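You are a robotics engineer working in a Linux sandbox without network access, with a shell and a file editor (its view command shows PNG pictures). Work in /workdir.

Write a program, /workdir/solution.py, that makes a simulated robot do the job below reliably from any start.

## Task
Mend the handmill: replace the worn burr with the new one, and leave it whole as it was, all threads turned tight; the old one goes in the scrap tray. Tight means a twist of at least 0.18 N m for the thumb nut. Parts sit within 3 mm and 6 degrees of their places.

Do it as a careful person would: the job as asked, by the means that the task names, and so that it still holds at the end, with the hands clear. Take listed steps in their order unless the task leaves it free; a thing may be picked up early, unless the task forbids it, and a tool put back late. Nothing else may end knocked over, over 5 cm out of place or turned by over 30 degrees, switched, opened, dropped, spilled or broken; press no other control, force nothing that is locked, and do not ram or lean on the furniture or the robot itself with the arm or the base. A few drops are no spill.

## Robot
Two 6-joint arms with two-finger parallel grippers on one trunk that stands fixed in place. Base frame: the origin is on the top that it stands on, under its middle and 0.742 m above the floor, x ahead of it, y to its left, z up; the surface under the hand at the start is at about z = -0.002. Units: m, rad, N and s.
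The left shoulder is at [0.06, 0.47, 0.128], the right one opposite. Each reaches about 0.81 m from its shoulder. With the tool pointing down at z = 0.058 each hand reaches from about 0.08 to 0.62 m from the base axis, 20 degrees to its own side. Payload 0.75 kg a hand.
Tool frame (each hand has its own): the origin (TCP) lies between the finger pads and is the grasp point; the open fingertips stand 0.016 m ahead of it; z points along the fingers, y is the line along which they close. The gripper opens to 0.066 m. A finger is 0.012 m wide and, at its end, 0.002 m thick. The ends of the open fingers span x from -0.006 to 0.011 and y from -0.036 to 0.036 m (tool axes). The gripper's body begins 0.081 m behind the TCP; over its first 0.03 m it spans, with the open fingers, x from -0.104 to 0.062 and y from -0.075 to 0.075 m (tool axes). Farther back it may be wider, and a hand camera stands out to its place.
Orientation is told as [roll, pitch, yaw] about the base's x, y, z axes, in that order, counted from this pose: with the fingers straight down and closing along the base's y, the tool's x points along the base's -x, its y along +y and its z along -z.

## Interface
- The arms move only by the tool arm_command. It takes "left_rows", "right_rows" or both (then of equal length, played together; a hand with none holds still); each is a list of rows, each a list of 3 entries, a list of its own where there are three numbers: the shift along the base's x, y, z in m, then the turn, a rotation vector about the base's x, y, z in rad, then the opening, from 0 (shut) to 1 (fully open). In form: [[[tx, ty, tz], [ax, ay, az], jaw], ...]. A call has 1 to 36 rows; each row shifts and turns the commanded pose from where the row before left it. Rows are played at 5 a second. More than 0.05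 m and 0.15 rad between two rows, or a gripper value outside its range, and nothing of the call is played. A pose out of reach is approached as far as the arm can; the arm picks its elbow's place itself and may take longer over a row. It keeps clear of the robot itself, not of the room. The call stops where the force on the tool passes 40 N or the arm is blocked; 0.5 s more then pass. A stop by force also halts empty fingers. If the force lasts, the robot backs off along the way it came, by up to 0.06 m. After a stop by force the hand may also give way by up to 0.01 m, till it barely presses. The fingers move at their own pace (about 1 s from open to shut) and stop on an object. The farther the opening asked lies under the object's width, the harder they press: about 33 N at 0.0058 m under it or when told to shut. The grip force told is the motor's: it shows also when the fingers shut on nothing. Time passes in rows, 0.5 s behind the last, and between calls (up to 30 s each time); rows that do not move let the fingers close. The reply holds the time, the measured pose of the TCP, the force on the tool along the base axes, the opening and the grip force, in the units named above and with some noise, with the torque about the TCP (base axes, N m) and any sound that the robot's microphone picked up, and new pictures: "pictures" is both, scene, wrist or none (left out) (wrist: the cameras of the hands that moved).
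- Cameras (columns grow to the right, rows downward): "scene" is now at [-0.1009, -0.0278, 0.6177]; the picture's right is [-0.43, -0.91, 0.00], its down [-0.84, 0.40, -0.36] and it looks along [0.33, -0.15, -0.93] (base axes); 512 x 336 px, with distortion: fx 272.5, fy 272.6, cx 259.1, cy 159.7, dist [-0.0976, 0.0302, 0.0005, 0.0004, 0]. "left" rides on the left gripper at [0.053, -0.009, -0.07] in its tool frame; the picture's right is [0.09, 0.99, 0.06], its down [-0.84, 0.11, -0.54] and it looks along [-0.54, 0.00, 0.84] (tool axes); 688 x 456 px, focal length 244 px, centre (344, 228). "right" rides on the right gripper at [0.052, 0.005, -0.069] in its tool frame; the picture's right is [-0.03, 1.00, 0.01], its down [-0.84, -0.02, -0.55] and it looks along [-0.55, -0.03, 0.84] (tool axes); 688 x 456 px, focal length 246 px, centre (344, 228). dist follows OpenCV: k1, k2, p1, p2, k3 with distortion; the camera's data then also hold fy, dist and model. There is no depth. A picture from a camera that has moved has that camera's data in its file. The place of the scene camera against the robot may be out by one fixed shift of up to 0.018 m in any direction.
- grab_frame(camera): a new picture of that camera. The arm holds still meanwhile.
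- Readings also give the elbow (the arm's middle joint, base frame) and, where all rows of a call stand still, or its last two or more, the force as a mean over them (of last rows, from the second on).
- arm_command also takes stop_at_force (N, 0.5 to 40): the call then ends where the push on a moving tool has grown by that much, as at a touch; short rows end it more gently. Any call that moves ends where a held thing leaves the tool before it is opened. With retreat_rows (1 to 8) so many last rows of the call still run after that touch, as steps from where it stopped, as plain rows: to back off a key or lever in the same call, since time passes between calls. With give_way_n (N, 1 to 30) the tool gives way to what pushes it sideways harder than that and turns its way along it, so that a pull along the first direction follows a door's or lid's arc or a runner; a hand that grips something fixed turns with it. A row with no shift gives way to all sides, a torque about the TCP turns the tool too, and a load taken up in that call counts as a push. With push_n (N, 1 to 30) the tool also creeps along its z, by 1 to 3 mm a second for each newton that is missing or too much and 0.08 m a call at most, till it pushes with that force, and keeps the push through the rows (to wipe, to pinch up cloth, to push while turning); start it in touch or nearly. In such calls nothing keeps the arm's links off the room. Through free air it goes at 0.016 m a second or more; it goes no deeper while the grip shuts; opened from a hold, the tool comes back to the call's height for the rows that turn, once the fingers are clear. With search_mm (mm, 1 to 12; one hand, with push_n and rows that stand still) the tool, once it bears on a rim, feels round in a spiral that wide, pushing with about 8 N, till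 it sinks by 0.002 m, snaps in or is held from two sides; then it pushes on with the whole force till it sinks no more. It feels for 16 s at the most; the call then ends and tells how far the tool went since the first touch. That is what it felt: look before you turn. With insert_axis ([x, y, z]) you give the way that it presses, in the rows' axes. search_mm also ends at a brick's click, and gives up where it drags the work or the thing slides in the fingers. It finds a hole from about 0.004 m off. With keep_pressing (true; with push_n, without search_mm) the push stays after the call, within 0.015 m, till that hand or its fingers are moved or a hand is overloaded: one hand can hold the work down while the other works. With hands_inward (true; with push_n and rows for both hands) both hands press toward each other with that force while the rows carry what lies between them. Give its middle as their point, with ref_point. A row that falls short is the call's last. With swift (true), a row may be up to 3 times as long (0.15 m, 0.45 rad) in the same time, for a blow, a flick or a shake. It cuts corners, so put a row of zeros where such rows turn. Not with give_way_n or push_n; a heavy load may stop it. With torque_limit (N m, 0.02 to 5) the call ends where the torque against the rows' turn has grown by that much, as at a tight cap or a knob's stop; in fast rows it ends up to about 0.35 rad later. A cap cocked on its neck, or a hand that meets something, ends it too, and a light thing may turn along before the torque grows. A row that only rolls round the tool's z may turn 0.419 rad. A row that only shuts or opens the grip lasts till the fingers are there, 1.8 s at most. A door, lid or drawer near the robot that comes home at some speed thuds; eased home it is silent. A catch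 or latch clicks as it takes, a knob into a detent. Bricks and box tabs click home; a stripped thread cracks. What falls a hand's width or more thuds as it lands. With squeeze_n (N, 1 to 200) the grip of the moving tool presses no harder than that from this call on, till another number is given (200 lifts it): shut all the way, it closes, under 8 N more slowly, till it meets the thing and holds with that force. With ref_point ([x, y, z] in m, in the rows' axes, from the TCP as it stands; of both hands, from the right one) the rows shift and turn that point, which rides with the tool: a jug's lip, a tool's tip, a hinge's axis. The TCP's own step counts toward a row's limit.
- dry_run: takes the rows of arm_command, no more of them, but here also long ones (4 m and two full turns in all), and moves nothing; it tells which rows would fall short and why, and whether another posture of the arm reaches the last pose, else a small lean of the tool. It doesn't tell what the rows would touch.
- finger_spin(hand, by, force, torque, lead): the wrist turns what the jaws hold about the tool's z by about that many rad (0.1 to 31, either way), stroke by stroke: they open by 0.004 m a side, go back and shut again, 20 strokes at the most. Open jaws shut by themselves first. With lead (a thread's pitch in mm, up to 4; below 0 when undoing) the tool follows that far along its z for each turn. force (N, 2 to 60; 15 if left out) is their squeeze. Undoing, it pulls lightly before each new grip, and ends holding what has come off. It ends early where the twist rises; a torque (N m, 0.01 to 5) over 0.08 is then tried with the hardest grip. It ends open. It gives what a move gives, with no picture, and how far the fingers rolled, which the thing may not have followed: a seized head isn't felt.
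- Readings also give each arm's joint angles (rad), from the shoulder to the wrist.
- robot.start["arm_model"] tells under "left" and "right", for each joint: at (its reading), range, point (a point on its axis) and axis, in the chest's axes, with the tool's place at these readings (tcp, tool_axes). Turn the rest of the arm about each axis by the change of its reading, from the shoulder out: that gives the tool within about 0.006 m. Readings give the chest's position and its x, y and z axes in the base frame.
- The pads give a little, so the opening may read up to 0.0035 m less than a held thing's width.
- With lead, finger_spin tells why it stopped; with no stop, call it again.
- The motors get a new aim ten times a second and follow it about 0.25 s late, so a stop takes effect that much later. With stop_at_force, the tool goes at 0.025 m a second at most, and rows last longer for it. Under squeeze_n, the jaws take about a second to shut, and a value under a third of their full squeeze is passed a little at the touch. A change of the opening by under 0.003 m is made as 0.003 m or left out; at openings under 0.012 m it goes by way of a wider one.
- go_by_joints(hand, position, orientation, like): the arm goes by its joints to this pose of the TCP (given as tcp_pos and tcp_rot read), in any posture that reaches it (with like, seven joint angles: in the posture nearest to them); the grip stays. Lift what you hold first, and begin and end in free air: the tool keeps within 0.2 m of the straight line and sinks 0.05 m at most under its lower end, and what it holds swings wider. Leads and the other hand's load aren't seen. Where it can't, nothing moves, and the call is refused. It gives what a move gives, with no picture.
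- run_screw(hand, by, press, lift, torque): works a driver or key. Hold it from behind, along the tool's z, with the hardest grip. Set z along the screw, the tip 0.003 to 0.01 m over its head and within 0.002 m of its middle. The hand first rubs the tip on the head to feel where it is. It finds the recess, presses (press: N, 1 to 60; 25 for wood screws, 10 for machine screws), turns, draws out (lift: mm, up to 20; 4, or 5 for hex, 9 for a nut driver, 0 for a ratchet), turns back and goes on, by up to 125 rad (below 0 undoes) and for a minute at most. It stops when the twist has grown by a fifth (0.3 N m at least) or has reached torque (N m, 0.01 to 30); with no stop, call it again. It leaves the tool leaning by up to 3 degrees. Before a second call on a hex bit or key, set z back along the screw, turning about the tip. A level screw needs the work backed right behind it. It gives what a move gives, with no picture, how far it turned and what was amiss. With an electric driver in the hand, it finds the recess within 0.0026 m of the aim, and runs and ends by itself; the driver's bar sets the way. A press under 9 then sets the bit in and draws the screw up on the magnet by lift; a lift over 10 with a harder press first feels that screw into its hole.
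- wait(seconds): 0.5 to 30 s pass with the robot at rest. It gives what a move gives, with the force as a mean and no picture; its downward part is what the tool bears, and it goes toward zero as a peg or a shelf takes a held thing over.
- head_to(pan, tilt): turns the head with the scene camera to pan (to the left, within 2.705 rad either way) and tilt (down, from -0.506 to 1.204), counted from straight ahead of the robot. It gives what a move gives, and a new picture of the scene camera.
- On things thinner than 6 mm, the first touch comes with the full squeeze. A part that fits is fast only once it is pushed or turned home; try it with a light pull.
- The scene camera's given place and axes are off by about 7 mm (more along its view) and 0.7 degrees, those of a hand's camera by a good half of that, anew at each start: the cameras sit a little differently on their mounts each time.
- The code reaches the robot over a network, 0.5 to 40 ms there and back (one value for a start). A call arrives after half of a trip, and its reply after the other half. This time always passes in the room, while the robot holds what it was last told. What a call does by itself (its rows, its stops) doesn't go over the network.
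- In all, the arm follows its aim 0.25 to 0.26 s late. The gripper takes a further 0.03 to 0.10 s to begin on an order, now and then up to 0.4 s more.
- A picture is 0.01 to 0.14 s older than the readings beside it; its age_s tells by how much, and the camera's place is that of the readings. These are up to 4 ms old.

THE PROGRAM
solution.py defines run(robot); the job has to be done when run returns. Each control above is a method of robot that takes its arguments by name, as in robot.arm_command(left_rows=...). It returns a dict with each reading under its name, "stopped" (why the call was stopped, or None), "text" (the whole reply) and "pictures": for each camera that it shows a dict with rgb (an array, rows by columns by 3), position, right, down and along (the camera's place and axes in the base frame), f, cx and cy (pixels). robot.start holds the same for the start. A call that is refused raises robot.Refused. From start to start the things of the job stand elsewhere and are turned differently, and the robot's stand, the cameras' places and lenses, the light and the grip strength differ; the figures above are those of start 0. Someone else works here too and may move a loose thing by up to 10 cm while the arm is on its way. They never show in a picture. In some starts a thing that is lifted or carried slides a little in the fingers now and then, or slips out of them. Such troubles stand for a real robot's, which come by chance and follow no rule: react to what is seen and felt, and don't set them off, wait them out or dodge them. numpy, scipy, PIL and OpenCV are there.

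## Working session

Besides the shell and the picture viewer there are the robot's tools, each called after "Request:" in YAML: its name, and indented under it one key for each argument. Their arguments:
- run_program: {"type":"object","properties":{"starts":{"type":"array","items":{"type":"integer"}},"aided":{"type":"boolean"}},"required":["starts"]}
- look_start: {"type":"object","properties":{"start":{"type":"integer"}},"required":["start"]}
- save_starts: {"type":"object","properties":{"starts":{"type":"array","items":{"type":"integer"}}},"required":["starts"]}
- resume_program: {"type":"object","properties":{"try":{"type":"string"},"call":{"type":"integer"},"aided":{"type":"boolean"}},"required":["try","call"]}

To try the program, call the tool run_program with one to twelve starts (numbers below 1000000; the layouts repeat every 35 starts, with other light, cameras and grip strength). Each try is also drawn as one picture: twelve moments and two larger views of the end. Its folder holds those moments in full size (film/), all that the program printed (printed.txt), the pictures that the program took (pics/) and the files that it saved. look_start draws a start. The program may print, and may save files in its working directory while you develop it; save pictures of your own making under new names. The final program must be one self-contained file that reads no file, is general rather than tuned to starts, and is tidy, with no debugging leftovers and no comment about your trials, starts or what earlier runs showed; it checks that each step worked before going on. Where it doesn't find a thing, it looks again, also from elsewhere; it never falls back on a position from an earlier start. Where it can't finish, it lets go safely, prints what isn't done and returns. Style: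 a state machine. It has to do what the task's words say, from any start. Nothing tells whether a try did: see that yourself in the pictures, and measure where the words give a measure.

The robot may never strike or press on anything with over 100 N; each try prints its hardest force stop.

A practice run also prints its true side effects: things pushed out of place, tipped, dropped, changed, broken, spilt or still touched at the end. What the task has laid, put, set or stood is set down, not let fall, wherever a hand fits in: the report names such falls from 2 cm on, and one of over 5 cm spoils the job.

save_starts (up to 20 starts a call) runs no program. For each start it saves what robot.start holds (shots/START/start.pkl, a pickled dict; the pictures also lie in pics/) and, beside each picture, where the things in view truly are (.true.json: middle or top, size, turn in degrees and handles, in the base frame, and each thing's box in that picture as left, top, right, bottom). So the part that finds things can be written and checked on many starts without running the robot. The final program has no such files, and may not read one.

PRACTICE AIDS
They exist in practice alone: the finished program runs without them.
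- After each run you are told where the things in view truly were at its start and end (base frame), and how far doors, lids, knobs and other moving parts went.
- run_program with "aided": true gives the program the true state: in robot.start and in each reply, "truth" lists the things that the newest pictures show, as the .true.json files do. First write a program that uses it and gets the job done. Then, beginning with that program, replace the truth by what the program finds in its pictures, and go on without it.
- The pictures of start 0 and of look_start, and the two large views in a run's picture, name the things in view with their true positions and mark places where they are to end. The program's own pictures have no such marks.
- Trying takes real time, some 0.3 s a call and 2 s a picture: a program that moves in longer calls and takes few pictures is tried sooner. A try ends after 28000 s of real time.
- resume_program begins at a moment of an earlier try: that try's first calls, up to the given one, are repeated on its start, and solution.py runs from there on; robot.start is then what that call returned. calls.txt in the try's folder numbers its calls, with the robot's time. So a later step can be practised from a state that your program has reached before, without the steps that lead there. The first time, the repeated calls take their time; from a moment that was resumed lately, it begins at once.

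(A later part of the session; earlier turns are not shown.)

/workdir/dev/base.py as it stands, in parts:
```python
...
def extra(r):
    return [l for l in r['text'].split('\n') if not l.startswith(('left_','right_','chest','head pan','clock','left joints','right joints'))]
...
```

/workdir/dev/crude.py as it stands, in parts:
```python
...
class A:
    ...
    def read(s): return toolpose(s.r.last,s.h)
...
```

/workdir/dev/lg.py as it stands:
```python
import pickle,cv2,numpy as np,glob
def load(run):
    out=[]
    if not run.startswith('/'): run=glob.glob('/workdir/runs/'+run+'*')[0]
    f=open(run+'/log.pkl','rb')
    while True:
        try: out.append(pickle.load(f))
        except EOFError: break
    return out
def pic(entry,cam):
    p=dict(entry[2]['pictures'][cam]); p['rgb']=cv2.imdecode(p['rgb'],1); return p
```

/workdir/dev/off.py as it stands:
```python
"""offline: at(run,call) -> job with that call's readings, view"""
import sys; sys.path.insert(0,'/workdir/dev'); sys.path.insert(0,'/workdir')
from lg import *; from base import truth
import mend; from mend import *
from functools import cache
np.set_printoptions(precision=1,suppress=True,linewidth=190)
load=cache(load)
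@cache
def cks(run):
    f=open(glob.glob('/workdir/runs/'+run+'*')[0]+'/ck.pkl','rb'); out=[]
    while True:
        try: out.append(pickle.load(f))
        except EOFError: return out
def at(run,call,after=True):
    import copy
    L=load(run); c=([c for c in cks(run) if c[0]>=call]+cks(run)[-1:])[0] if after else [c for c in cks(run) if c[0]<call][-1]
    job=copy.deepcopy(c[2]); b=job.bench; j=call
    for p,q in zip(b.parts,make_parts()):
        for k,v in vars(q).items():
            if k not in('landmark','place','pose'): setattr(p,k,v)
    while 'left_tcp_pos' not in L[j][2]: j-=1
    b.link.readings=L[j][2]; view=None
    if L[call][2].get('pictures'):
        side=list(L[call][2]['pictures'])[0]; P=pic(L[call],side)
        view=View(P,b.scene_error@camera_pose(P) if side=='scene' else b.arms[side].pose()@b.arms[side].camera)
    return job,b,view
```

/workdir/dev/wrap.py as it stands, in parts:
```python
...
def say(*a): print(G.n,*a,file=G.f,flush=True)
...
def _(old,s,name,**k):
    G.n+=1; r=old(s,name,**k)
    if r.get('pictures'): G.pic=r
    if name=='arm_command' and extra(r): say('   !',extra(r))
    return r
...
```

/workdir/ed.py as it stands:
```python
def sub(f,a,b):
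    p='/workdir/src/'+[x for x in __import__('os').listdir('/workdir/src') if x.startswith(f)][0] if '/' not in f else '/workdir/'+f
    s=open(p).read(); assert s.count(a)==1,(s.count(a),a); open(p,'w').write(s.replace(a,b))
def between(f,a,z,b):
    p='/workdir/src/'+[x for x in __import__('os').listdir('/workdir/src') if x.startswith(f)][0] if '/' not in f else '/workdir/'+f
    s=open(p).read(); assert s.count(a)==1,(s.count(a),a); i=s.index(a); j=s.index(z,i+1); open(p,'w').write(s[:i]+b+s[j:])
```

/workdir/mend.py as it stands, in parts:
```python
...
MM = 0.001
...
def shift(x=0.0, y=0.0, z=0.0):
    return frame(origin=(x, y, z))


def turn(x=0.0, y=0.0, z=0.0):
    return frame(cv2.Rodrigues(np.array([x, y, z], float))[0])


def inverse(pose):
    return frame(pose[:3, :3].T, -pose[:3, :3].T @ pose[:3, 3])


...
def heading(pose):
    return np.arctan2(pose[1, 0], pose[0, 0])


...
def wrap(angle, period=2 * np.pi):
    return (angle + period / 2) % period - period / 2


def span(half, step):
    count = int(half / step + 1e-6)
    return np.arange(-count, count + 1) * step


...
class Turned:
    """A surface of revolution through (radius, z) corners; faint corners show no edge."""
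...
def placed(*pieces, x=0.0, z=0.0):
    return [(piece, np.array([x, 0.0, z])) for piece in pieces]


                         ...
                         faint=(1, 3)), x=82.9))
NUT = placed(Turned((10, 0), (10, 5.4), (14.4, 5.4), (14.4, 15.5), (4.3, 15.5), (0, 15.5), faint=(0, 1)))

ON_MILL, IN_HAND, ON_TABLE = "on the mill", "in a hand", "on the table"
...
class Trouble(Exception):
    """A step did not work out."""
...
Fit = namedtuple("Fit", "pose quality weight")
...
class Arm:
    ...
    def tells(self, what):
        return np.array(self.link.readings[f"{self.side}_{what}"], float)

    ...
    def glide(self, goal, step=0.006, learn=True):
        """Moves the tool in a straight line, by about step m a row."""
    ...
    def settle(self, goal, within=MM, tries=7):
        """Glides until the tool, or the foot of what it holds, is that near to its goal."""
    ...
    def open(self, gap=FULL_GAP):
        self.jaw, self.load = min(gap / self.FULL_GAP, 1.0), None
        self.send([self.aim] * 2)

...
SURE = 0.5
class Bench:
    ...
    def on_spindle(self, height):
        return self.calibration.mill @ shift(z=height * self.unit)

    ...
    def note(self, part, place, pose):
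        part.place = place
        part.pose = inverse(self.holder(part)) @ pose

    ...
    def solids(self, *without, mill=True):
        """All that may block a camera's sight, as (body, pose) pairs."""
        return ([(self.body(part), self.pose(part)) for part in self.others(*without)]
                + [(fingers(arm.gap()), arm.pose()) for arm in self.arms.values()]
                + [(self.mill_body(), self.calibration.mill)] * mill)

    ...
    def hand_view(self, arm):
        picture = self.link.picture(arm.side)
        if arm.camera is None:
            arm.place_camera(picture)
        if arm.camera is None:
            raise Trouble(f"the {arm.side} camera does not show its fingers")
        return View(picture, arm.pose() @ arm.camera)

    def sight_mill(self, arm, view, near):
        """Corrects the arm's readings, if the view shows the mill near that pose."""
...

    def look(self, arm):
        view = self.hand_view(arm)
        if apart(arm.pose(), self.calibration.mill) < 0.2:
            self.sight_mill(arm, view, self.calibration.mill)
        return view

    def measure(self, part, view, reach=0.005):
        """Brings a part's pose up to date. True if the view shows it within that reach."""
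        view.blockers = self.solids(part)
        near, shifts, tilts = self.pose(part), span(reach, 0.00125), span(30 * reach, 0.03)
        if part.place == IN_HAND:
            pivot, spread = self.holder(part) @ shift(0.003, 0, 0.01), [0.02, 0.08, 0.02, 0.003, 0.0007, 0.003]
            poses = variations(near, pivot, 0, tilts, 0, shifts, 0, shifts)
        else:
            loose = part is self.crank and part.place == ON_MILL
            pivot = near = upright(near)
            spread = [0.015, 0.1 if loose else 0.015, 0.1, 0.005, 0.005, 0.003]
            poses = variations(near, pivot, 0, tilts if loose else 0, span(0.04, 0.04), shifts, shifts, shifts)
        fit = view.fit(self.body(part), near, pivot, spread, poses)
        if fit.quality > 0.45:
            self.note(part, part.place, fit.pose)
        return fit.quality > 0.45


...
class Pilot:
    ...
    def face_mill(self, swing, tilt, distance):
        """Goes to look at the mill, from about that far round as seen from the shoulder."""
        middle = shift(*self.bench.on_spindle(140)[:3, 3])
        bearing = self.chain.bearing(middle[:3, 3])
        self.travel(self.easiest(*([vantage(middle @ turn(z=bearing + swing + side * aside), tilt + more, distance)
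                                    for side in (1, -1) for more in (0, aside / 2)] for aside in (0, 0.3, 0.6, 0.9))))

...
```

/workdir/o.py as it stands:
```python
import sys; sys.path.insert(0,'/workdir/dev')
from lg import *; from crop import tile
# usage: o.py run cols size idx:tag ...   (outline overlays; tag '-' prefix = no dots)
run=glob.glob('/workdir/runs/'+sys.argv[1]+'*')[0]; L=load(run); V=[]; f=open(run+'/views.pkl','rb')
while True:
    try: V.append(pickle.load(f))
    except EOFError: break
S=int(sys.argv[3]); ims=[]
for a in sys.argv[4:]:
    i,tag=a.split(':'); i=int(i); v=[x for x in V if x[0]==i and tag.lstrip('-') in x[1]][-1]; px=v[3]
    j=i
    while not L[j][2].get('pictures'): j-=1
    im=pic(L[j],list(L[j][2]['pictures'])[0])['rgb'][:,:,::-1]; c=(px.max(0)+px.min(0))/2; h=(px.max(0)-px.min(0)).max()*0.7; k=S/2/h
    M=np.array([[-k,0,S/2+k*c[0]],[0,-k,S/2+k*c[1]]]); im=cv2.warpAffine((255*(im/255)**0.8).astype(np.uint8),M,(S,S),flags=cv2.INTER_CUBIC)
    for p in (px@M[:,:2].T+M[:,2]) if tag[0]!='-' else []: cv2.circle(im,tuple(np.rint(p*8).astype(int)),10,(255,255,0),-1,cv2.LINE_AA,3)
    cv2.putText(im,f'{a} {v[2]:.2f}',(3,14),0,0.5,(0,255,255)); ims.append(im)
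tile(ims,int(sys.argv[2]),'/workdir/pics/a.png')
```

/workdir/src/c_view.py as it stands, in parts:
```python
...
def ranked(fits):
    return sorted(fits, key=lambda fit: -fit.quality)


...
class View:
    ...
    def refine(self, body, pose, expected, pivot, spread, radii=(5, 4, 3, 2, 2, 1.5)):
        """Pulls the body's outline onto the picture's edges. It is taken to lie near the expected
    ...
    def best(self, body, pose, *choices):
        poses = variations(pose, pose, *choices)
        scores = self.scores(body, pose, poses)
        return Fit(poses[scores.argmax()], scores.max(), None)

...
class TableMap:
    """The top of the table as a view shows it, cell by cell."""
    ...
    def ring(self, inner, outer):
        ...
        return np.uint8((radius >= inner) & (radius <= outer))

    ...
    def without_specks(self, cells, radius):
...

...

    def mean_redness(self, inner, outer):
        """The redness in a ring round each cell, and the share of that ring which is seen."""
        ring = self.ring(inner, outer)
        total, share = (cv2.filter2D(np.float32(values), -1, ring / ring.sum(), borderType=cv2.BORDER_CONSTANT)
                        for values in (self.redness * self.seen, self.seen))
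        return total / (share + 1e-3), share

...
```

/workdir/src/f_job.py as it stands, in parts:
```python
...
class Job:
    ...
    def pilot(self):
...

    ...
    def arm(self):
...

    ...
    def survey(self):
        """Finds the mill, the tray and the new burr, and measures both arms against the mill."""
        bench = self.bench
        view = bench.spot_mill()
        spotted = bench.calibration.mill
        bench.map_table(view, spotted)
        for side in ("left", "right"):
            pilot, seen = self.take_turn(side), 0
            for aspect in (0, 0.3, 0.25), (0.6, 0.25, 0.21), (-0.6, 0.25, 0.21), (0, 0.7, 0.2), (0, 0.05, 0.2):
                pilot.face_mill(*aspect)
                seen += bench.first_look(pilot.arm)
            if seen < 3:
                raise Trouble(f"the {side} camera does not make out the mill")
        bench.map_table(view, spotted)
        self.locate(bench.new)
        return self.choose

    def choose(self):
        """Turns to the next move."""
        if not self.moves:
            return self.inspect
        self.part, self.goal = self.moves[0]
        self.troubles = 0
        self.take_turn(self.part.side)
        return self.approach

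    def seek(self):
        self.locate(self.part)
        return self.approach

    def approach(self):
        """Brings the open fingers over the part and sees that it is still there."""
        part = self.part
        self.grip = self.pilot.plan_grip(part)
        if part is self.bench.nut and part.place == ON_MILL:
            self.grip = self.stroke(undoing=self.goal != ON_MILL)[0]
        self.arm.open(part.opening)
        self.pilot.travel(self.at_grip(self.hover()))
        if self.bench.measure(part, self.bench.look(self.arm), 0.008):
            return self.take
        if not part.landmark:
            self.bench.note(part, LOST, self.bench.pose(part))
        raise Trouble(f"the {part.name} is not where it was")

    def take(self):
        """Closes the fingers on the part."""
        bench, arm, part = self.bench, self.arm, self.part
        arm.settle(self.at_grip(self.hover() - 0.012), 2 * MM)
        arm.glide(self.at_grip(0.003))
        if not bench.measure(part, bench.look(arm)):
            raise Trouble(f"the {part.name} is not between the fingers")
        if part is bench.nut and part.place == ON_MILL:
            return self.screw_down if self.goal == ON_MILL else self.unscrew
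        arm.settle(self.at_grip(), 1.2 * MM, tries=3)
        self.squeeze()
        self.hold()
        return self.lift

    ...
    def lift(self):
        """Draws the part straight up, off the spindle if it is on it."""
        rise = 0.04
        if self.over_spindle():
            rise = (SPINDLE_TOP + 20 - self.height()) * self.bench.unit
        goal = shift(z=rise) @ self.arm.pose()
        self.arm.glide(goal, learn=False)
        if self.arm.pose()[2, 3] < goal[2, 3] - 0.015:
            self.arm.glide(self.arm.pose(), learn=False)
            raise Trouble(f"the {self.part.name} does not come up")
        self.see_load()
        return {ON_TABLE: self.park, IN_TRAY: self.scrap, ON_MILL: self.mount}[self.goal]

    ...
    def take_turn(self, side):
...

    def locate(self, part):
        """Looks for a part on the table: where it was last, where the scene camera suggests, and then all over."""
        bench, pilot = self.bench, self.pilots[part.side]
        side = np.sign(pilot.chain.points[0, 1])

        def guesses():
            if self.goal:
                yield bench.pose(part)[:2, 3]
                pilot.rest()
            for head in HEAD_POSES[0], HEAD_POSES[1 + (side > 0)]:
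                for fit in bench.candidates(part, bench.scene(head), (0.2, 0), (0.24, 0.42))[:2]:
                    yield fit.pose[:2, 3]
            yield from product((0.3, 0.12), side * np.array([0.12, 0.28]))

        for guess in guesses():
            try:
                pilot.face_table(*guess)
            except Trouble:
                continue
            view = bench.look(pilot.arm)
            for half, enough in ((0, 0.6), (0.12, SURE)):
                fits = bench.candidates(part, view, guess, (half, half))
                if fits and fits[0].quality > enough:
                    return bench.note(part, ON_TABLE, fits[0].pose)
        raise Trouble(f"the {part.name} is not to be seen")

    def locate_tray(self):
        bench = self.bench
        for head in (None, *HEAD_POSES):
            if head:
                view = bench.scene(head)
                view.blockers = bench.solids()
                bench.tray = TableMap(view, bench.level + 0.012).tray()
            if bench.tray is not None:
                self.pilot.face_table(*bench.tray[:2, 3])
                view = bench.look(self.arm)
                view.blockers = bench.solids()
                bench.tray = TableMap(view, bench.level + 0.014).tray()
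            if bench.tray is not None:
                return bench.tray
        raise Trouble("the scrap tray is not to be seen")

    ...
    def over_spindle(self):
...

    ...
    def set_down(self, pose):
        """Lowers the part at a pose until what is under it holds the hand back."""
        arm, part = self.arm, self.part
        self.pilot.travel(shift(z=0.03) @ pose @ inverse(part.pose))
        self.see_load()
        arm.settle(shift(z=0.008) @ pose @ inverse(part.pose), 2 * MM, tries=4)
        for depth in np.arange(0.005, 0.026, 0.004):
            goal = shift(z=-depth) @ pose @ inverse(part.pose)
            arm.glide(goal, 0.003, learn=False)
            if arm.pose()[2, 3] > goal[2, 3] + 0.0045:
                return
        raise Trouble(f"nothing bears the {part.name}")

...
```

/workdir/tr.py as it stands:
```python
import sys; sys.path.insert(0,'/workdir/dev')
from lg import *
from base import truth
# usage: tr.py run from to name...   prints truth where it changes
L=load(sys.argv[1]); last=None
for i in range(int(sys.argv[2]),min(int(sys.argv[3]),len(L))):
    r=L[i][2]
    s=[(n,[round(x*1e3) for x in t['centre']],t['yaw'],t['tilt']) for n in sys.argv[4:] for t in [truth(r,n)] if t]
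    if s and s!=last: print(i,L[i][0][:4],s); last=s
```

View /workdir/pics/a.png

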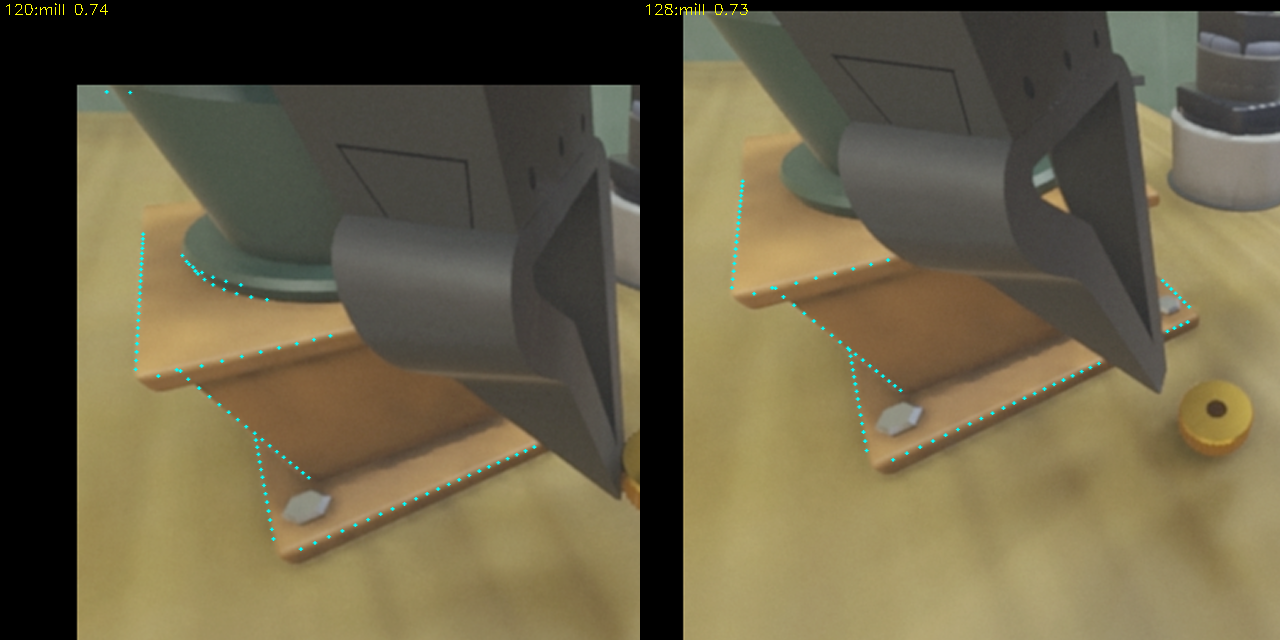

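```bash
cd /workdir
cat > /tmp/e.py <<'E'
import sys; sys.path.insert(0,'/workdir')
from ed import *
sub('b',"NUT = placed(Turned((10, 0), (10, 5.4), (14.4, 5.4), (14.4, 15.5), (4.3, 15.5), (0, 15.5), faint=(0, 1)))",
"NUT = placed(Turned((10, 0), (10, 5.3), (14.5, 5.3), (14.5, 14.3), (13.7, 15.5), (4.1, 15.5), (0, 15.5),\n                    faint=(0, 1)))")
between('c','    def mean_redness','\n\n\n','''    def mean(self, values, mask):
        """The mean of the seen values under a mask round each cell, and the share that is seen."""
        total, share = (cv2.filter2D(np.float32(cells), -1, mask / mask.sum(), borderType=cv2.BORDER_CONSTANT)
                        for cells in (values * self.seen, self.seen))
        return total / (share + 1e-3), share

    def tray(self):
        """The pose of the red tray, x along its longer side, or None."""
        (inside, share), (around, _) = (self.mean(self.redness, self.ring(*radii)) for radii in ((0, 0.042), (0.08, 0.1)))
        contrast = (inside - np.maximum(around, np.median(self.redness[self.seen]))) * (share > 0.3)
        x, y = np.meshgrid(*[span(0.08, self.CELL)] * 2, indexing="ij")
        while contrast.max() > 0.15:
            peak = np.unravel_index(contrast.argmax(), contrast.shape)
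            near = self.near(shift(*self.points[peak]), 0.11)
            red = self.without_specks(near & self.seen & (self.redness > inside[peak] - contrast[peak] / 2), 0.005)
            fits = []
            for yaw in span(np.pi / 2, 0.1):
                mask = (abs(x * np.cos(yaw) + y * np.sin(yaw)) < 0.058) & (abs(y * np.cos(yaw) - x * np.sin(yaw)) < 0.048)
                votes = np.multiply(*self.mean(2.0 * red - 1, mask)) * mask.sum() / max(red.sum(), 0.4 * mask.sum())
                middle = self.points[votes > votes.max() - 0.02].mean(0)
                fits.append(Fit(shift(*middle[:2]) @ turn(z=yaw), votes.max(), None))
            if ranked(fits)[0].quality > 0.7:
                return ranked(fits)[0].pose
            contrast[near] = 0
        return None''')
between('e','    def look(self, arm)','    def measure','''    def find_on_spindle(self, part, view):
        """Seeks a part on or just over its seat, turned any way. True if it is there."""
        view.blockers = self.solids(part)
        body, seat = self.body(part), self.on_spindle(part.seat)
        poses = ranked(view.best(body, seat @ turn(z=yaw) @ turn(y=droop), 0, 0, span(0.2, 0.02), 0, 0, span(0.013, MM))
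                       for yaw in span(np.pi / part.ways + 0.2, 0.4) for droop in (0, 0.05, 0.1))
        fit = ranked(view.refine(body, pose, pose, seat, [0.03, 0.03, 0.1, 0.0003, 0.0003, 0.003])
                     for pose, _, _ in poses[:4])[0]
        if fit.quality > SURE:
            self.note(part, ON_MILL, fit.pose)
        return fit.quality > SURE

''')
sub('f',"""        self.take_turn(self.part.side)
        return self.approach

    def seek(self):
        self.locate(self.part)
        return self.approach
""","""        self.take_turn(self.part.side)
        return self.seek if self.part is self.bench.crank and self.over_spindle() else self.approach

    def seek(self):
        \"\"\"Looks for a part that may have moved: first on the mill, if it was there last.\"\"\"
        bench, part = self.bench, self.part
        for aspect in ASPECTS[:3] if self.over_spindle() else ():
            self.pilot.face_mill(*aspect)
            if bench.find_on_spindle(part, self.look()):
                if part is bench.crank:
                    bench.runner.pose = turn(z=heading(part.pose))
                return self.approach
        self.locate(part)
        return self.approach
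""")
sub('f',"for aspect in (0, 0.3, 0.25), (0.6, 0.25, 0.21), (-0.6, 0.25, 0.21), (0, 0.7, 0.2), (0, 0.05, 0.2):","for aspect in ASPECTS:")
sub('f',"PITCH = ","ASPECTS = ((0, 0.3, 0.25), (0.6, 0.25, 0.21), (-0.6, 0.25, 0.21), (0, 0.7, 0.2), (0, 0.05, 0.2))\nPITCH = ")
s=open('/workdir/src/f_job.py').read()
s=s.replace("view = bench.look(pilot.arm)","view = bench.hand_view(pilot.arm)").replace("view = bench.look(self.arm)\n                view.blockers","view = bench.hand_view(self.arm)\n                view.blockers")
for a in ("self.bench.look(self.arm)","bench.look(self.arm)","bench.look(arm)"): s=s.replace(a,"self.look()")
open('/workdir/src/f_job.py','w').write(s)
sub('f',"    def locate(self, part):","""    def look(self):
        view = self.bench.hand_view(self.arm)
        if self.over_spindle():
            self.bench.sight_mill(self.arm, view, self.bench.calibration.mill)
        return view

    def locate(self, part):""")
sub('f',"goal[2, 3] - 0.015:\n            self.arm.glide(self.arm.pose(), learn=False)\n            raise Trouble(f\"the {self.part.name} does not come up\")\n",
"goal[2, 3] - 0.008 - 0.15 * rise:\n            self.arm.glide(self.arm.pose(), learn=False)\n            raise Trouble(f\"the {self.part.name} does not come up\")\n        self.arm.settle(goal, 4 * MM)\n")
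between('f',"        arm.settle(shift(z=0.008) @ pose","        raise Trouble(f\"nothing bears","""        arm.settle(shift(z=0.01) @ pose @ inverse(part.pose), 2 * MM, tries=4)
        for depth in np.arange(-0.003, 0.025, 0.0025):
            goal = shift(z=-depth) @ pose @ inverse(part.pose)
            arm.glide(goal, 0.003, learn=False)
            if arm.pose()[2, 3] > goal[2, 3] + 0.0045 or arm.tells("ft_force")[2] > 12:
                return
""")
sub('dev/wrap.py',"if name=='arm_command' and extra(r): say('   !',extra(r))","x=[l for l in extra(r) if 'stops so far' not in l] if name=='arm_command' else 0\n    if x: say('   !',x)")
E
python3 /tmp/e.py && sh build.sh && cat dev/t_map.py | head -30; cat > /tmp/t.py <<'E'
import sys,time; sys.path.insert(0,'/workdir/dev')
from off import *
for n in (210,211,213,214,219,220,223):
    job,b,v=at('021_start0',n); v.blockers=b.solids(); t=time.time(); r=TableMap(v,b.level+0.014).tray()
    print(n,r is not None and (r[:2,3]*1e3,np.degrees(heading(r))),time.time()-t)
E
export OMP_NUM_THREADS=1 OPENBLAS_NUM_THREADS=1; python3 /tmp/t.py
```

```text
import sys,pickle,time,os; sys.path.insert(0,'/workdir/dev'); sys.path.insert(0,'/workdir')
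from mend import *; from dims import D; from crop import tile
np.set_printoptions(precision=2,suppress=True,linewidth=170)
P=make_parts(); mill=Body(MILL_BASE+[(p,at+[0,0,x.seat]) for x in P[:5] for p,at in x.pieces]); ims=[]
M=pickle.load(open('/tmp/m.pkl','rb')) if os.path.exists('/tmp/m.pkl') else {}
for s in range(35):
    st=pickle.load(open(f'/workdir/shots/{s}/start.pkl','rb')); p=st['pictures']['scene']; v=View(p,camera_pose(p))
    if s not in M: M[s]=v.search(mill,np.array([.17,0.03,0]),(.07,.13),1)[0].pose
    v.blockers=[(mill,M[s])]; t=time.time(); m=TableMap(v,M[s][2,3]+.01); T=m.tray(); b=m.bare(); tr=D[s].get('scrap tray')
    off=M[s][:2,3]-D[s]['brass hopper']['centre'][:2]
    print(s,None if T is None or not tr else ((T[:2,3]-off-tr['centre'][:2])*1e3,np.round(np.degrees(wrap(heading(T)-np.radians(tr['yaw']),np.pi)))),np.array(getattr(m,'dbg',0)),round(time.time()-t,1))
    im=v.colours(m.points)[...,::-1].astype(np.uint8).copy(); im[b]=im[b]*.5+[100,60,0]; ims.append(im[::-1,::-1].copy())
pickle.dump(M,open('/tmp/m.pkl','wb')); tile(ims,6)
210 (array([  34., -296.]), np.float64(80.21409131831525)) 0.3410477638244629
211 (array([  32., -294.]), np.float64(80.21409131831525)) 0.31170153617858887
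213 (array([  36., -298.]), np.float64(85.94366926962348)) 0.30654048919677734
214 (array([  37.3, -294.7]), np.float64(85.94366926962348)) 0.3267838954925537
219 (array([  40., -298.]), np.float64(80.21409131831525)) 0.33214330673217773
220 (array([  30.7, -298.7]), np.float64(85.94366926962348)) 0.3264327049255371
223 (array([  32., -298.]), np.float64(80.21409131831525)) 0.33457112312316895
```

```bash
cd /workdir && export OMP_NUM_THREADS=1 OPENBLAS_NUM_THREADS=1; sed -i 's/m.bare()/m.bare/' dev/t_map.py && python3 dev/t_map.py 2>&1 | sed 's/array//g; s/np.float64//g' | awk '{printf "%s | ", $0} END{print ""}' | cut -c1-2500
```

```text
0 (([-131.9 ,  611.81]), (-82.0)) 0 0.3 | 1 (([ 4.12, -6.51]), (-1.0)) 0 0.3 | 2 (([  0.47, -14.5 ]), (0.0)) 0 0.3 | 3 (([ -2.91, -13.42]), (1.0)) 0 0.3 | 4 (([ 2.95, -0.13]), (-7.0)) 0 0.3 | 5 (([ 4.73, -5.81]), (3.0)) 0 0.3 | 6 (([-2.46,  0.88]), (2.0)) 0 0.3 | 7 (([-1.55, -6.75]), (-0.0)) 0 0.3 | 8 (([2.74, 2.98]), (2.0)) 0 0.3 | 9 (([ 7.42, -7.95]), (-1.0)) 0 0.3 | 10 (([0.43, 0.2 ]), (-2.0)) 0 0.3 | 11 (([ 3.94, -3.16]), (3.0)) 0 0.3 | 12 (([1.7, 5.1]), (-1.0)) 0 0.3 | 13 (([ -8.32, -10.36]), (4.0)) 0 0.3 | 14 (([-3.94,  3.03]), (-2.0)) 0 0.3 | 15 (([1.11, 2.55]), (-1.0)) 0 0.3 | 16 (([ -4.  , -10.11]), (3.0)) 0 0.3 | 17 (([ -2.25, -10.17]), (-2.0)) 0 0.3 | 18 (([ 0.62, -1.03]), (-1.0)) 0 0.3 | 19 (([ -5.52, -13.47]), (-1.0)) 0 0.3 | 20 (([3.63, 1.82]), (-0.0)) 0 0.3 | 21 (([ 2.  , -5.04]), (3.0)) 0 0.3 | 22 (([0.23, 0.52]), (0.0)) 0 0.3 | 23 (([ 3.64, -6.24]), (2.0)) 0 0.3 | 24 (([11.66, 18.22]), (1.0)) 0 0.3 | 25 (([  5.43, -14.27]), (-2.0)) 0 0.3 | 26 (([  7.29, -13.31]), (2.0)) 0 0.3 | 27 (([-1.67,  7.41]), (-0.0)) 0 0.3 | 28 (([-1.53, 12.49]), (3.0)) 0 0.3 | 29 (([-3.52,  4.8 ]), (1.0)) 0 0.3 | 30 (([-0.14, -3.7 ]), (-3.0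)) 0 0.3 | 31 (([  3.12, -22.57]), (-1.0)) 0 0.3 | 32 None 0 0.3 | 33 (([ 5.29, -2.22]), (2.0)) 0 0.3 | 34 (([-1.23, 19.11]), (2.0)) 0 0.3 | 
```

Request:
run_program:
  starts: [0,5]
  aided: true

```text
start 0: the program ran to its end; ended at 857 s after 528 calls; force stops 0; side effects: none; picture: runs/022_start0/film.png
truly, at the start (base frame, m): new burr middle [0.119, -0.178, 0.005], turned -20.0 degrees; runner with its shaft middle [0.205, 0.031, 0.129], turned -94.0 degrees; brass hopper middle [0.205, 0.031, 0.11], turned -94.0 degrees; crank middle [0.203, -0.01, 0.18], turned -94.0 degrees; thumb nut middle [0.205, 0.031, 0.181], turned -42.0 degrees; scrap tray top [0.039, -0.295, 0.002], turned -98.0 degrees; leaflet middle [0.471, 0.281, 0.127], turned -105.0 degrees; sealed herb jar middle [0.525, -0.231, 0.072], turned -132.0 degrees; sealed herb jar middle [0.537, -0.362, 0.072], turned -65.0 degrees; scrap tray middle [0.039, -0.295, 0.009], turned -98.0 degrees
truly, at the end (base frame, m): new burr middle [0.205, 0.031, 0.081], turned -89.0 degrees; runner with its shaft middle [0.206, 0.032, 0.129], turned -88.0 degrees; brass hopper middle [0.141, 0.268, 0.04], turned -105.0 degrees; crank middle [0.233, 0.179, 0.021], turned -19.0 degrees; thumb nut middle [0.107, 0.177, 0.006], turned -124.0 degrees; worn burr middle [0.036, -0.293, 0.008], turned -164.0 degrees; scrap tray top [0.039, -0.295, 0.002], turned -98.0 degrees; leaflet middle [0.471, 0.281, 0.127], turned -105.0 degrees; scrap tray middle [0.039, -0.295, 0.009], turned -98.0 degrees; sealed herb jar middle [0.525, -0.231, 0.072], turned -132.0 degrees
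Trouble: the right arm cannot reach there.
Trouble: the runner is not on its seat.
Trouble: the runner is not on its seat.
Trouble: the runner is not on its seat.
Trouble: the runner is not on its seat.
Trouble: the runner is not on its seat.
Trouble: the runner slipped out of the fingers.
Trouble: the runner is not on its seat.
Not done: the runner is on the mill and should go on the mill.
Not done: the hopper is on the table and should go on the mill.
Not done: the crank is on the table and should go on the mill.
Not done: the thumb nut is on the table and should go on the mill.

start 5: the program ran to its end; ended at 752 s after 458 calls; force stops 7, the hardest at 54 N; side effects: the hand isn't clear of quern crank; picture: runs/022_start5/film.png
truly, at the start (base frame, m): new burr middle [0.148, -0.167, 0.005], turned 56.0 degrees; runner with its shaft middle [0.2, 0.046, 0.127], turned -94.0 degrees; brass hopper middle [0.2, 0.046, 0.108], turned -94.0 degrees; crank middle [0.197, 0.007, 0.179], turned -94.0 degrees; thumb nut middle [0.2, 0.046, 0.176], turned -94.0 degrees; scrap tray top [0.076, -0.285, 0.003], turned -89.0 degrees; sealed herb jar middle [0.527, -0.231, 0.07], turned -117.0 degrees; leaflet middle [0.469, 0.243, 0.14], turned -77.0 degrees; sealed herb jar middle [0.51, -0.351, 0.07], turned -49.0 degrees; scrap tray middle [0.076, -0.285, 0.01], turned -89.0 degrees; sealed herb jar middle [0.508, -0.472, 0.07], turned -106.0 degrees
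truly, at the end (base frame, m): runner with its shaft middle [0.199, 0.046, 0.127], turned -92.0 degrees; brass hopper middle [0.2, 0.045, 0.108], turned -103.0 degrees; crank middle [0.038, 0.199, 0.021], turned -119.0 degrees; thumb nut middle [0.146, 0.249, 0.007], turned 145.0 degrees; worn burr middle [0.076, -0.286, 0.009], turned -164.0 degrees; scrap tray top [0.076, -0.285, 0.003], turned -89.0 degrees; scrap tray middle [0.076, -0.285, 0.01], turned -89.0 degrees; sealed herb jar middle [0.51, -0.351, 0.07], turned -49.0 degrees; sealed herb jar middle [0.508, -0.472, 0.07], turned -106.0 degrees; leaflet middle [0.469, 0.243, 0.14], turned -77.0 degrees; sealed herb jar middle [0.527, -0.231, 0.07], turned -117.0 degrees
Trouble: the left arm was held up: stopped in row 2 (left hand): the force on the tool passed its limit at 54 N (the readings are from after the stop); the commanded pose is now the measured one.
Trouble: the left arm was held up: stopped in row 2 (left hand): the force on the tool passed its limit at 46 N (the readings are from after the stop); the commanded pose is now the measured one.
Trouble: the left arm was held up: stopped in row 2 (left hand): the force on the tool passed its limit at 40 N (the readings are from after the stop); the commanded pose is now the measured one.
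Trouble: the left arm was held up: stopped in row 2 (left hand): the force on the tool passed its limit at 45 N (the readings are from after the stop); the commanded pose is now the measured one.
Trouble: the left arm was held up: stopped in row 2 (left hand): the force on the tool passed its limit at 49 N (the readings are from after the stop); the commanded pose is now the measured one.
Trouble: the left arm was held up: stopped in row 2 (left hand): the force on the tool passed its limit at 45 N (the readings are from after the stop); the commanded pose is now the measured one.
Trouble: the left arm was held up: stopped in row 2 (left hand): the force on the tool passed its limit at 49 N (the readings are from after the stop); the commanded pose is now the measured one.
Not done: the crank is on the table and should go on the mill.
Not done: the thumb nut is on the table and should go on the mill.
```

```bash
cd /workdir && cat > t.sh <<'E'
#!/bin/sh
# t.sh run from to : compact trace
awk -v a=$2 -v b=$3 '$1>=a && $1<=b' runs/$1*/trace.txt | sed -E 's/ +/ /g; s/\[ /[/g; s/ \]/]/g; s/ took \[[^]]*\]//; s/ cpu.*//; s/ yaw -?[0-9.]+ \[.*//; s/(on the mill|in a hand|on the table|in the scrap tray) //' | cut -c1-150
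E
chmod +x t.sh; grep -E "^[0-9]+ [A-Z]" runs/022_start0/trace.txt | awk '{printf "%s %s %s, ",$1,$2,$3}' | cut -c1-2200; echo; ./t.sh 022_start0 210 330
```

```text
0 SURVEY new, 31 CHOOSE new, 32 APPROACH thumb, 37 TAKE thumb, 40 UNSCREW thumb, 97 LIFT thumb, 100 PARK thumb, 110 RELEASE thumb, 113 CHECK thumb, 114 CHOOSE thumb, 114 SEEK crank, 117 APPROACH crank, 120 TAKE crank, 127 LIFT crank, 130 PARK crank, 137 RELEASE crank, 140 CHECK crank, 141 CHOOSE crank, 141 APPROACH hopper, 146 TAKE hopper, 151 LIFT hopper, 155 PARK hopper, 164 RELEASE hopper, 167 CHECK hopper, 168 CHOOSE hopper, 170 APPROACH runner, 174 TAKE runner, 181 LIFT runner, 186 PARK runner, 196 RELEASE runner, 199 CHECK runner, 200 CHOOSE runner, 200 APPROACH worn, 205 TAKE worn, 214 LIFT worn, 218 SCRAP worn, 230 RELEASE worn, 233 CHECK worn, 234 CHOOSE worn, 234 APPROACH new, 240 TAKE new, 245 LIFT new, 248 MOUNT new, 287 RECOVER new, 287 LIFT new, 290 MOUNT new, 313 RELEASE new, 316 CHECK new, 317 CHOOSE new, 317 APPROACH runner, 322 TAKE runner, 329 LIFT runner, 333 MOUNT runner, 342 RELEASE runner, 345 CHECK runner, 346 RECOVER runner, 348 APPROACH runner, 352 TAKE runner, 359 LIFT runner, 364 MOUNT runner, 378 RELEASE runner, 381 CHECK runner, 382 RECOVER runner, 384 APPROACH runner, 388 TAKE runner, 393 LIFT runner, 398 MOUNT runner, 411 RELEASE runner, 414 CHECK runner, 415 RECOVER runner, 417 APPROACH runner, 421 TAKE runner, 429 LIFT runner, 434 MOUNT runner, 449 RELEASE runner, 452 CHECK runner, 453 RECOVER runner, 455 APPROACH runner, 459 TAKE runner, 464 LIFT runner, 469 MOUNT runner, 478 RELEASE runner, 481 CHECK runner, 482 RECOVER runner, 484 APPROACH runner, 488 TAKE runner, 493 LIFT runner, 494 RECOVER runner, 496 APPROACH runner, 500 TAKE runner, 505 LIFT runner, 509 MOUNT runner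, 524 RELEASE runner, 527 CHECK runner, 528 GIVE_UP runner, 528 END cpu, 

210 mill r q0.67 raw [0.2 5.6 0.5 0.3 -0.3 -0.1] unit 0.998
210 worn burr q0.69 d [-0.1 -1.1 3.5 0.1 0. 0.2] [0.1 0.1 -0.] r[0. -0. 0.9] ERR [0.1 -0.1 0.2] yaw 0 tilt 0/0
213 settle 3 [-10.3 -4.3 -9.6 1.6 -2.2 -0.6]
214 shut 0.053 32.9
214 LIFT worn burr clock 415.8
215 push [-22.1 4.5 -1.7 -0.4 -1. -10.1] F [0.4 0.5 -5.8] h 192.8
217 settle 2 [-7.7 6.1 0.6 -1.2 0.3 -3.]
218 mill r q0.63 raw [2.7 6.4 6.8 0.9 0. -0.6] unit 0.999
218 worn burr q0.65 d [-1.8 3.9 1.7 1. 1. -0.2] [6.9 -0.1 18.7] r[157.6 32.5 -36.7] ERR [-0.2 0.5 0.3] yaw -1 tilt 1/1
218 SCRAP worn burr clock 423.2
222 tray [34. -296. 0.] r[0. 0. 85.9]
225 worn burr q0.78 d [-7.1 -11.6 3. 0.7 -0.5 -0.3] [6.4 -0.4 19.5] r[158.1 31.9 -36.7] ERR [2.1 -2.3 0.6] yaw -1 tilt 1/0
226 settle 1 [3.7 2. -5. -0.6 -0. 0.7]
227 push [-0.6 -0.7 -0.2 -0.4 0.4 0.3] F [-0.3 0.6 0.1] h 7.3
228 push [0.1 -0.9 -2.5 -0.5 0.1 1.] F [-0.6 -0.2 0.1] h 5.5
229 push [-1.2 -2.6 -2.1 -0.3 0.4 2.1] F [-3.1 -0.6 6.8] h 4.1
230 push [2.9 -8. -4.7 -0.3 0.5 4.3] F [-4. -0.7 17.9] h 3.9
230 RELEASE worn burr clock 443.3
231 push [-1.4 -1.7 -0.6 0.3 -0.2 0.2] F [0.2 -1.4 -2.] h 4.1
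233 CHECK worn burr clock 447.1
234 worn burr q0.71 d [-7.3 0.4 22.9 -1.6 0.8 0.8] [32.5 -295. 2.3] r[0.5 0.4 -164.] ERR [1. -1.8 1.6] yaw 0 tilt 1/0
234 CHOOSE worn burr clock 447.1
234 APPROACH new burr clock 447.1
240 new burr q0.72 d [-0.9 7.2 8.9 -0.5 2.1 -1.1] [115.6 -179. -2.9] r[0.4 0. 70.] ERR [1.2 -0.9 -0.6] yaw -0 tilt 0/0
240 TAKE new burr clock 465.3
241 settle 1 [-0.2 4.8 2.8 -0.2 -0.2 -1.3]
243 new burr q0.63 d [0.6 -1.1 -14.9 -0.1 -0.4 -0.2] [115.5 -179.4 -3.1] r[0.3 -0. 69.1] ERR [1.1 -1.3 -0.8] yaw -1 tilt 0/0
244 settle 1 [1.8 0.1 7.2 -0.6 -0.2 0.2]
245 shut 0.053 32.6
245 LIFT new burr clock 470.4
246 push [-7.7 4.9 -0.7 -1.2 -2.2 -3.8] F [0.2 -1. -5.6] h 35.6
247 settle 1 [-6.5 3.3 -0.7 -1. -2.5 -3.2]
248 new burr q0.65 d [-2.1 1.8 3.6 -0.1 -0.1 0.2] [10. -0.1 17.3] r[158.4 32.9 -36.5] ERR [0.8 -1. 0.1] yaw -1 tilt 1/0
248 MOUNT new burr clock 473.5
253 settle 1 [3.2 0.3 -3.2 0.5 -0.4 -0.2]
254 mill r q0.59 raw [3. 7.2 7.8 0.9 -0.5 0.1] unit 0.998
254 new burr q0.58 d [-2.9 0.8 1.7 -0. -0. -0.1] [10. -0.1 17.3] r[158.3 33. -36.7] ERR [-0.5 -0.4 -0.5] yaw -1 tilt 0/0
261 settle 7 [-5.9 1.7 2. -0.5 -0.8 -0.6]
262 push [4.6 -1.2 5.7 -0.6 0.6 2.2] F [0.1 0.7 0.1] h 174.2
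264 settle 2 [6.2 -4.1 -0.1 0.3 0.3 1.2]
265 mill r q0.68 raw [0.5 1.2 10.6 -0.6 0.8 -0.5] unit 0.998
265 new burr q0.60 d [0.7 1.2 0.2 -0.1 -0.2 0.1] [10.2 -0.1 17.1] r[158.2 33. -36.7] ERR [-0.1 -0.2 -0.5] yaw -1 tilt 0/0
272 settle 7 [-3.5 3.1 -1.2 -0.6 -0.7 -1.5]
273 push [11.9 -3.6 -0.1 0.2 1.4 7.5] F [-2.4 -4. 5.1] h 81.5
274 push [-3.2 4.4 -3.7 -0.3 -0.3 -2.2] F [0.2 -0.6 -5.5] h 87.3
276 settle 2 [0.5 2.1 5. -0.7 0.4 0.3]
277 mill r q0.68 raw [1.1 1.2 4.7 0.3 -0.3 0.1] unit 0.998
277 new burr q0.58 d [-1.2 -1.1 2. 0.1 0. -0.] [10.1 -0.1 17.1] r[158.2 33. -36.8] ERR [-0.8 -0.7 -1.1] yaw -0 tilt 0/0
282 settle 5 [-1.1 -0.8 1.4 0.2 0.5 -0.4]
283 push [10.4 -9.5 -1.8 1.4 0.9 5.5] F [-1.6 -2.9 9.] h 79.6
284 push [14.1 -11.3 -1.2 1.6 1. 7.6] F [-1.8 -5.5 9.1] h 79.2
285 mill r q0.62 raw [-1. 1.1 -2.6 -0. -0.4 0.3] unit 0.998
285 new burr q0.59 d [-63.4 39.7 1.8 -0.5 -0.7 0.2] [10.7 -0.1 16.4] r[155.1 36.4 -38.8] ERR [0.3 -0.1 -0.8] yaw -1 tilt 3/4
286 push [11.5 -11. 2.2 1.2 1.5 10.9] F [-4.7 -10.1 11.1] h 78.4
287 mill r q0.60 raw [1.5 0.7 -1.2 -0.1 0.3 -0.1] unit 0.998
287 new burr q0.51 d [-150.4 98.8 1.6 -0.7 -1.4 2.] [10.4 -0.4 13.9] r[146.1 44.2 -44.7] ERR [-0.5 0.2 -0.] yaw -2 tilt 9/8
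287 RECOVER new burr clock 526.6
287 LIFT new burr clock 526.6
288 push [-13.7 7.2 1.2 -0.6 0.3 -6.3] F [-0.1 0.8 -5.2] h 196.7
289 settle 1 [-13. 3. 0.4 0.2 0.4 -5.5]
290 mill r q0.55 raw [-0.7 -3.3 1.9 1. -0.5 1.6] unit 0.998
290 new burr q0.49 d [15.3 -0.2 -1.2 -0.4 -0.2 -5.9] [14.7 -0.1 17.9] r[146.6 43.5 -44.] ERR [-0.6 0.1 0.2] yaw -2 tilt 9/7
290 MOUNT new burr clock 533.1
294 settle 1 [-1.2 -5.5 3.7 0.7 0.2 0.8]
295 mill r q0.62 raw [3.4 -0.6 0.9 1.1 0.3 -0.5] unit 0.998
295 new burr q0.55 d [-9.6 -7. -0.8 0.3 -0.4 -1.] [15.8 -0. 18.2] r[145.8 43.8 -44.3] ERR [0.2 -1. -0.4] yaw -4 tilt 1/2
298 settle 3 [1.8 0.6 0.9 -0.3 -0.5 -0.6]
299 push [11.6 -2.1 0.4 -0.8 -0.4 4.3] F [0.7 1.7 0.3] h 176.4
306 settle 7 [-5.1 0. -1.4 0.8 -0.4 -1.9]
307 mill r q0.63 raw [2.3 2.9 -5.1 -0.4 -0.5 0.2] unit 0.999
307 new burr q0.57 d [-2. -5.7 -0.7 -0. 0.1 -0.1] [15.8 -0.1 18.2] r[145.6 44.1 -44.5] ERR [-0.6 -1. -1.1] yaw -3 tilt 1/3
310 settle 3 [0.7 -3.8 0.3 -0.3 0.5 0.2]
311 push [6.7 6. -2.9 0.1 0.3 6.1] F [-0.2 -3.6 6.2] h 80.2
312 push [8.8 6. 1.8 -0.2 0. 3.8] F [1.2 -0.9 4.7] h 75.3
313 mill r q0.70 raw [-1.6 3.3 2.5 0. 0.1 -0.] unit 0.999
313 new burr q0.63 d [-25.6 -27.8 -0.1 0.6 -0.5 0.1] [16.2 -0. 17.6] r[143.3 45.5 -45.9] ERR [0.2 -0.1 -1.] yaw -4 tilt 2/0
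313 RELEASE new burr clock 565.5
314 push [-0.5 0.3 0.8 -0.2 -0.2 0.1] F [-0.5 0. -2.1] h 75.5
316 CHECK new burr clock 569.7
317 mill r q0.68 raw [4.5 -2.8 -3.6 -0.1 -0.2 0.] unit 0.999
317 new burr q0.75 d [19.2 24.4 48.4 -0.2 0.3 -0.2] [0.1 -0.1 -1.3] r[0.2 0.2 93.] ERR [-0.1 -0.1 -1.1] yaw -1 tilt 0/0
317 CHOOSE new burr clock 569.7
317 APPROACH runner clock 569.7
322 runner q0.71 d [-0.6 -1. 6.3 -1.1 0.5 -0.7] [295.5 -124.5 -3.7] r[0. -0.2 -94.] ERR [1.2 0.8 -1.1] yaw -0 tilt 0/0
322 TAKE runner clock 581.7
323 settle 1 [1.8 0.3 -1.8 0.6 -1. 0.2]
325 runner q0.66 d [-1. 2.9 6.6 -0.6 -0.7 1.7] [294.9 -125.2 -2.] r[-0.1 -0.3 -93.6] ERR [0.7 0.1 0.6] yaw 0 tilt 0/0
328 settle 3 [-4.5 0.1 2.4 -1.2 -0.8 -1.3]
329 shut 0.0211 33.5
329 LIFT runner clock 590.0
330 push [-11. 15.6 5.1 -3.5 -2.2 -7.] F [-1.7 -0.4 -6.8] h 33.0
```

```bash
cd /workdir && ./t.sh 022_start0 331 382 | grep -v " mill "; ./t.sh 022_start0 488 500 | grep -v " mill "; python3 tr.py 022_start0 486 500 runner
```

```text
332 settle 2 [-4.6 4.6 0.6 -1.5 -1.5 -2.3]
333 runner q0.63 d [4.4 -0.4 12.6 0. -0.2 0.2] [27.9 -0.4 51.3] r[171.6 27.7 -18.] ERR [1. 0.3 0.4] yaw -7 tilt 1/1
333 MOUNT runner clock 594.4
337 settle 1 [4. -0.3 -0.5 0. 0.2 0.1]
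338 runner q0.60 d [-0.1 -1.8 12. 0.1 0. 0.] [27.8 -0.5 51.3] r[171.4 27.6 -18.8] ERR [0. -0.6 0.5] yaw -6 tilt 0/0
339 settle 1 [0.1 0.7 0.5 -0.5 -0. 0.3]
340 push [2.8 4.4 1.5 -0.2 0.4 2.5] F [1.2 4.5 -0.7] h 174.5
341 push [8.6 -1.3 1.2 0.7 0.7 5.4] F [-0.2 -0.7 -0.4] h 89.4
342 runner q0.60 d [-7.6 3.3 16.4 -0.3 -0.3 0.] [28.1 -0.4 51.1] r[170.7 27.9 -19.9] ERR [-0.6 0.1 -0.2] yaw -5 tilt 0/0
342 RELEASE runner clock 611.5
343 push [-1.2 -0.4 -0.5 -0.2 -0.4 -0.3] F [0.3 -1.7 -4.2] h 89.0
345 CHECK runner clock 617.2
346 runner q0.62 d [1.7 4.1 77. -0. -0.5 -1.1] [-0.1 0.3 -1.] r[-0.2 0. 5.3] ERR [0.4 0.1 -0.7] yaw -0 tilt 0/0
346 RECOVER runner clock 617.2
348 push [5.6 -2.6 -0.5 0.2 0.5 3.1] F [-0.2 -0.9 -2.6] h 87.9
348 APPROACH runner clock 620.3
352 runner q0.61 d [-5.9 0.8 6.8 0. -0.1 -0.4] [-0.1 0.3 -1.5] r[-0.2 -0.3 5.7] ERR [0.5 0.3 -1.1] yaw -0 tilt 0/0
352 TAKE runner clock 623.9
353 settle 1 [5.8 -1.3 -3.5 -0.3 -0.5 0.8]
355 runner q0.63 d [2.7 0.9 1.2 -0.1 -0. 1.4] [-0.1 0.2 -0.1] r[-0.3 -0.1 5.8] ERR [0.5 0.2 0.3] yaw -0 tilt 0/0
358 settle 3 [1.4 -3.2 -0.6 1.4 0.8 -0.9]
359 shut 0.0211 33.0
359 LIFT runner clock 632.8
360 push [-26. 7.3 -6.1 -0.2 -0.8 -11.8] F [-0.3 -0.5 -5.5] h 191.2
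363 settle 3 [-5.7 2. -1.3 -0.8 -0.3 -1.1]
364 runner q0.63 d [33.1 -12. 8. 1. 1.6 -0.2] [27.7 -0.2 51.7] r[172.1 26. -17.3] ERR [-0.6 0.3 0.1] yaw -7 tilt 1/2
364 MOUNT runner clock 640.7
367 settle 2 [2.3 3.5 -2.9 0.4 0.3 1.8]
368 runner q0.62 d [1.6 -2. 12.2 -0. -0. 0.1] [27.6 -0.2 51.7] r[171.8 25.8 -18.] ERR [0.2 0.4 0.2] yaw -6 tilt 0/0
375 settle 7 [3.8 3. -0.7 -0.8 0.7 1.]
376 push [14.9 -1.7 1.9 0.5 1.8 3.7] F [0.5 5.3 -1.8] h 175.7
377 push [12.3 0.4 2.8 0.5 1.1 4.9] F [-2. -3.7 5.8] h 88.8
378 runner q0.61 d [-13.6 0.8 12.3 -0.2 -0.9 0.1] [28.4 -0.3 51.1] r[171.4 26.5 -18.9] ERR [0.2 0.1 0.4] yaw -5 tilt 0/0
378 RELEASE runner clock 658.7
379 push [-0.4 -3.6 3.1 0. 0.1 0.] F [-0.7 -1.3 -3.2] h 89.0
381 CHECK runner clock 663.9
382 runner q0.62 d [1.9 8.1 88.5 -0.3 0. -0.9] [-1.2 0. -0.9] r[-0.3 0. 6.] ERR [0.3 0.2 -0.5] yaw -1 tilt 0/0
382 RECOVER runner clock 663.9
488 runner q0.65 d [-1.5 -0.9 11.3 0.1 -0.1 -0.2] [-1.1 0.7 -1.5] r[-0.1 -0.3 5.] ERR [-0.1 0.3 -1.2] yaw -1 tilt 0/0
488 TAKE runner clock 801.6
489 settle 1 [1.9 0.8 1.3 0.8 0.3 0.9]
491 runner q0.64 d [0.5 2.8 9.4 -0.2 -0.3 1.4] [-0.8 0.5 -0.1] r[-0.3 -0.2 5.5] ERR [-0.2 -0. 0.2] yaw -0 tilt 0/0
492 settle 1 [0.4 0.4 -1.2 -0.6 0.4 0.3]
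493 shut 0.0211 32.7
493 LIFT runner clock 808.5
494 ! ['stopped in row 18 (right hand): the held thing left the tool; the commanded pose is now the measured one']
494 RECOVER runner clock 812.9
496 push [-1.3 -11.1 0.2 3.3 0.6 4.1] F [-1.8 -6.2 -3.9] h 88.9
496 APPROACH runner clock 816.1
500 runner q0.62 d [-3.7 5.5 183. 0.3 1.2 -1.2] [-1.2 0.2 -1.2] r[-0.3 -0.2 10.5] ERR [0.5 0.3 -0.9] yaw -1 tilt 0/0
500 TAKE runner clock 819.9
486 arm_ [('runner', [206, 32, 129], -88.0, 0)]
493 arm_ [('runner', [205, 31, 129], -80.0, 0)]
494 arm_ [('runner', [205, 32, 129], -82.0, 0)]
```

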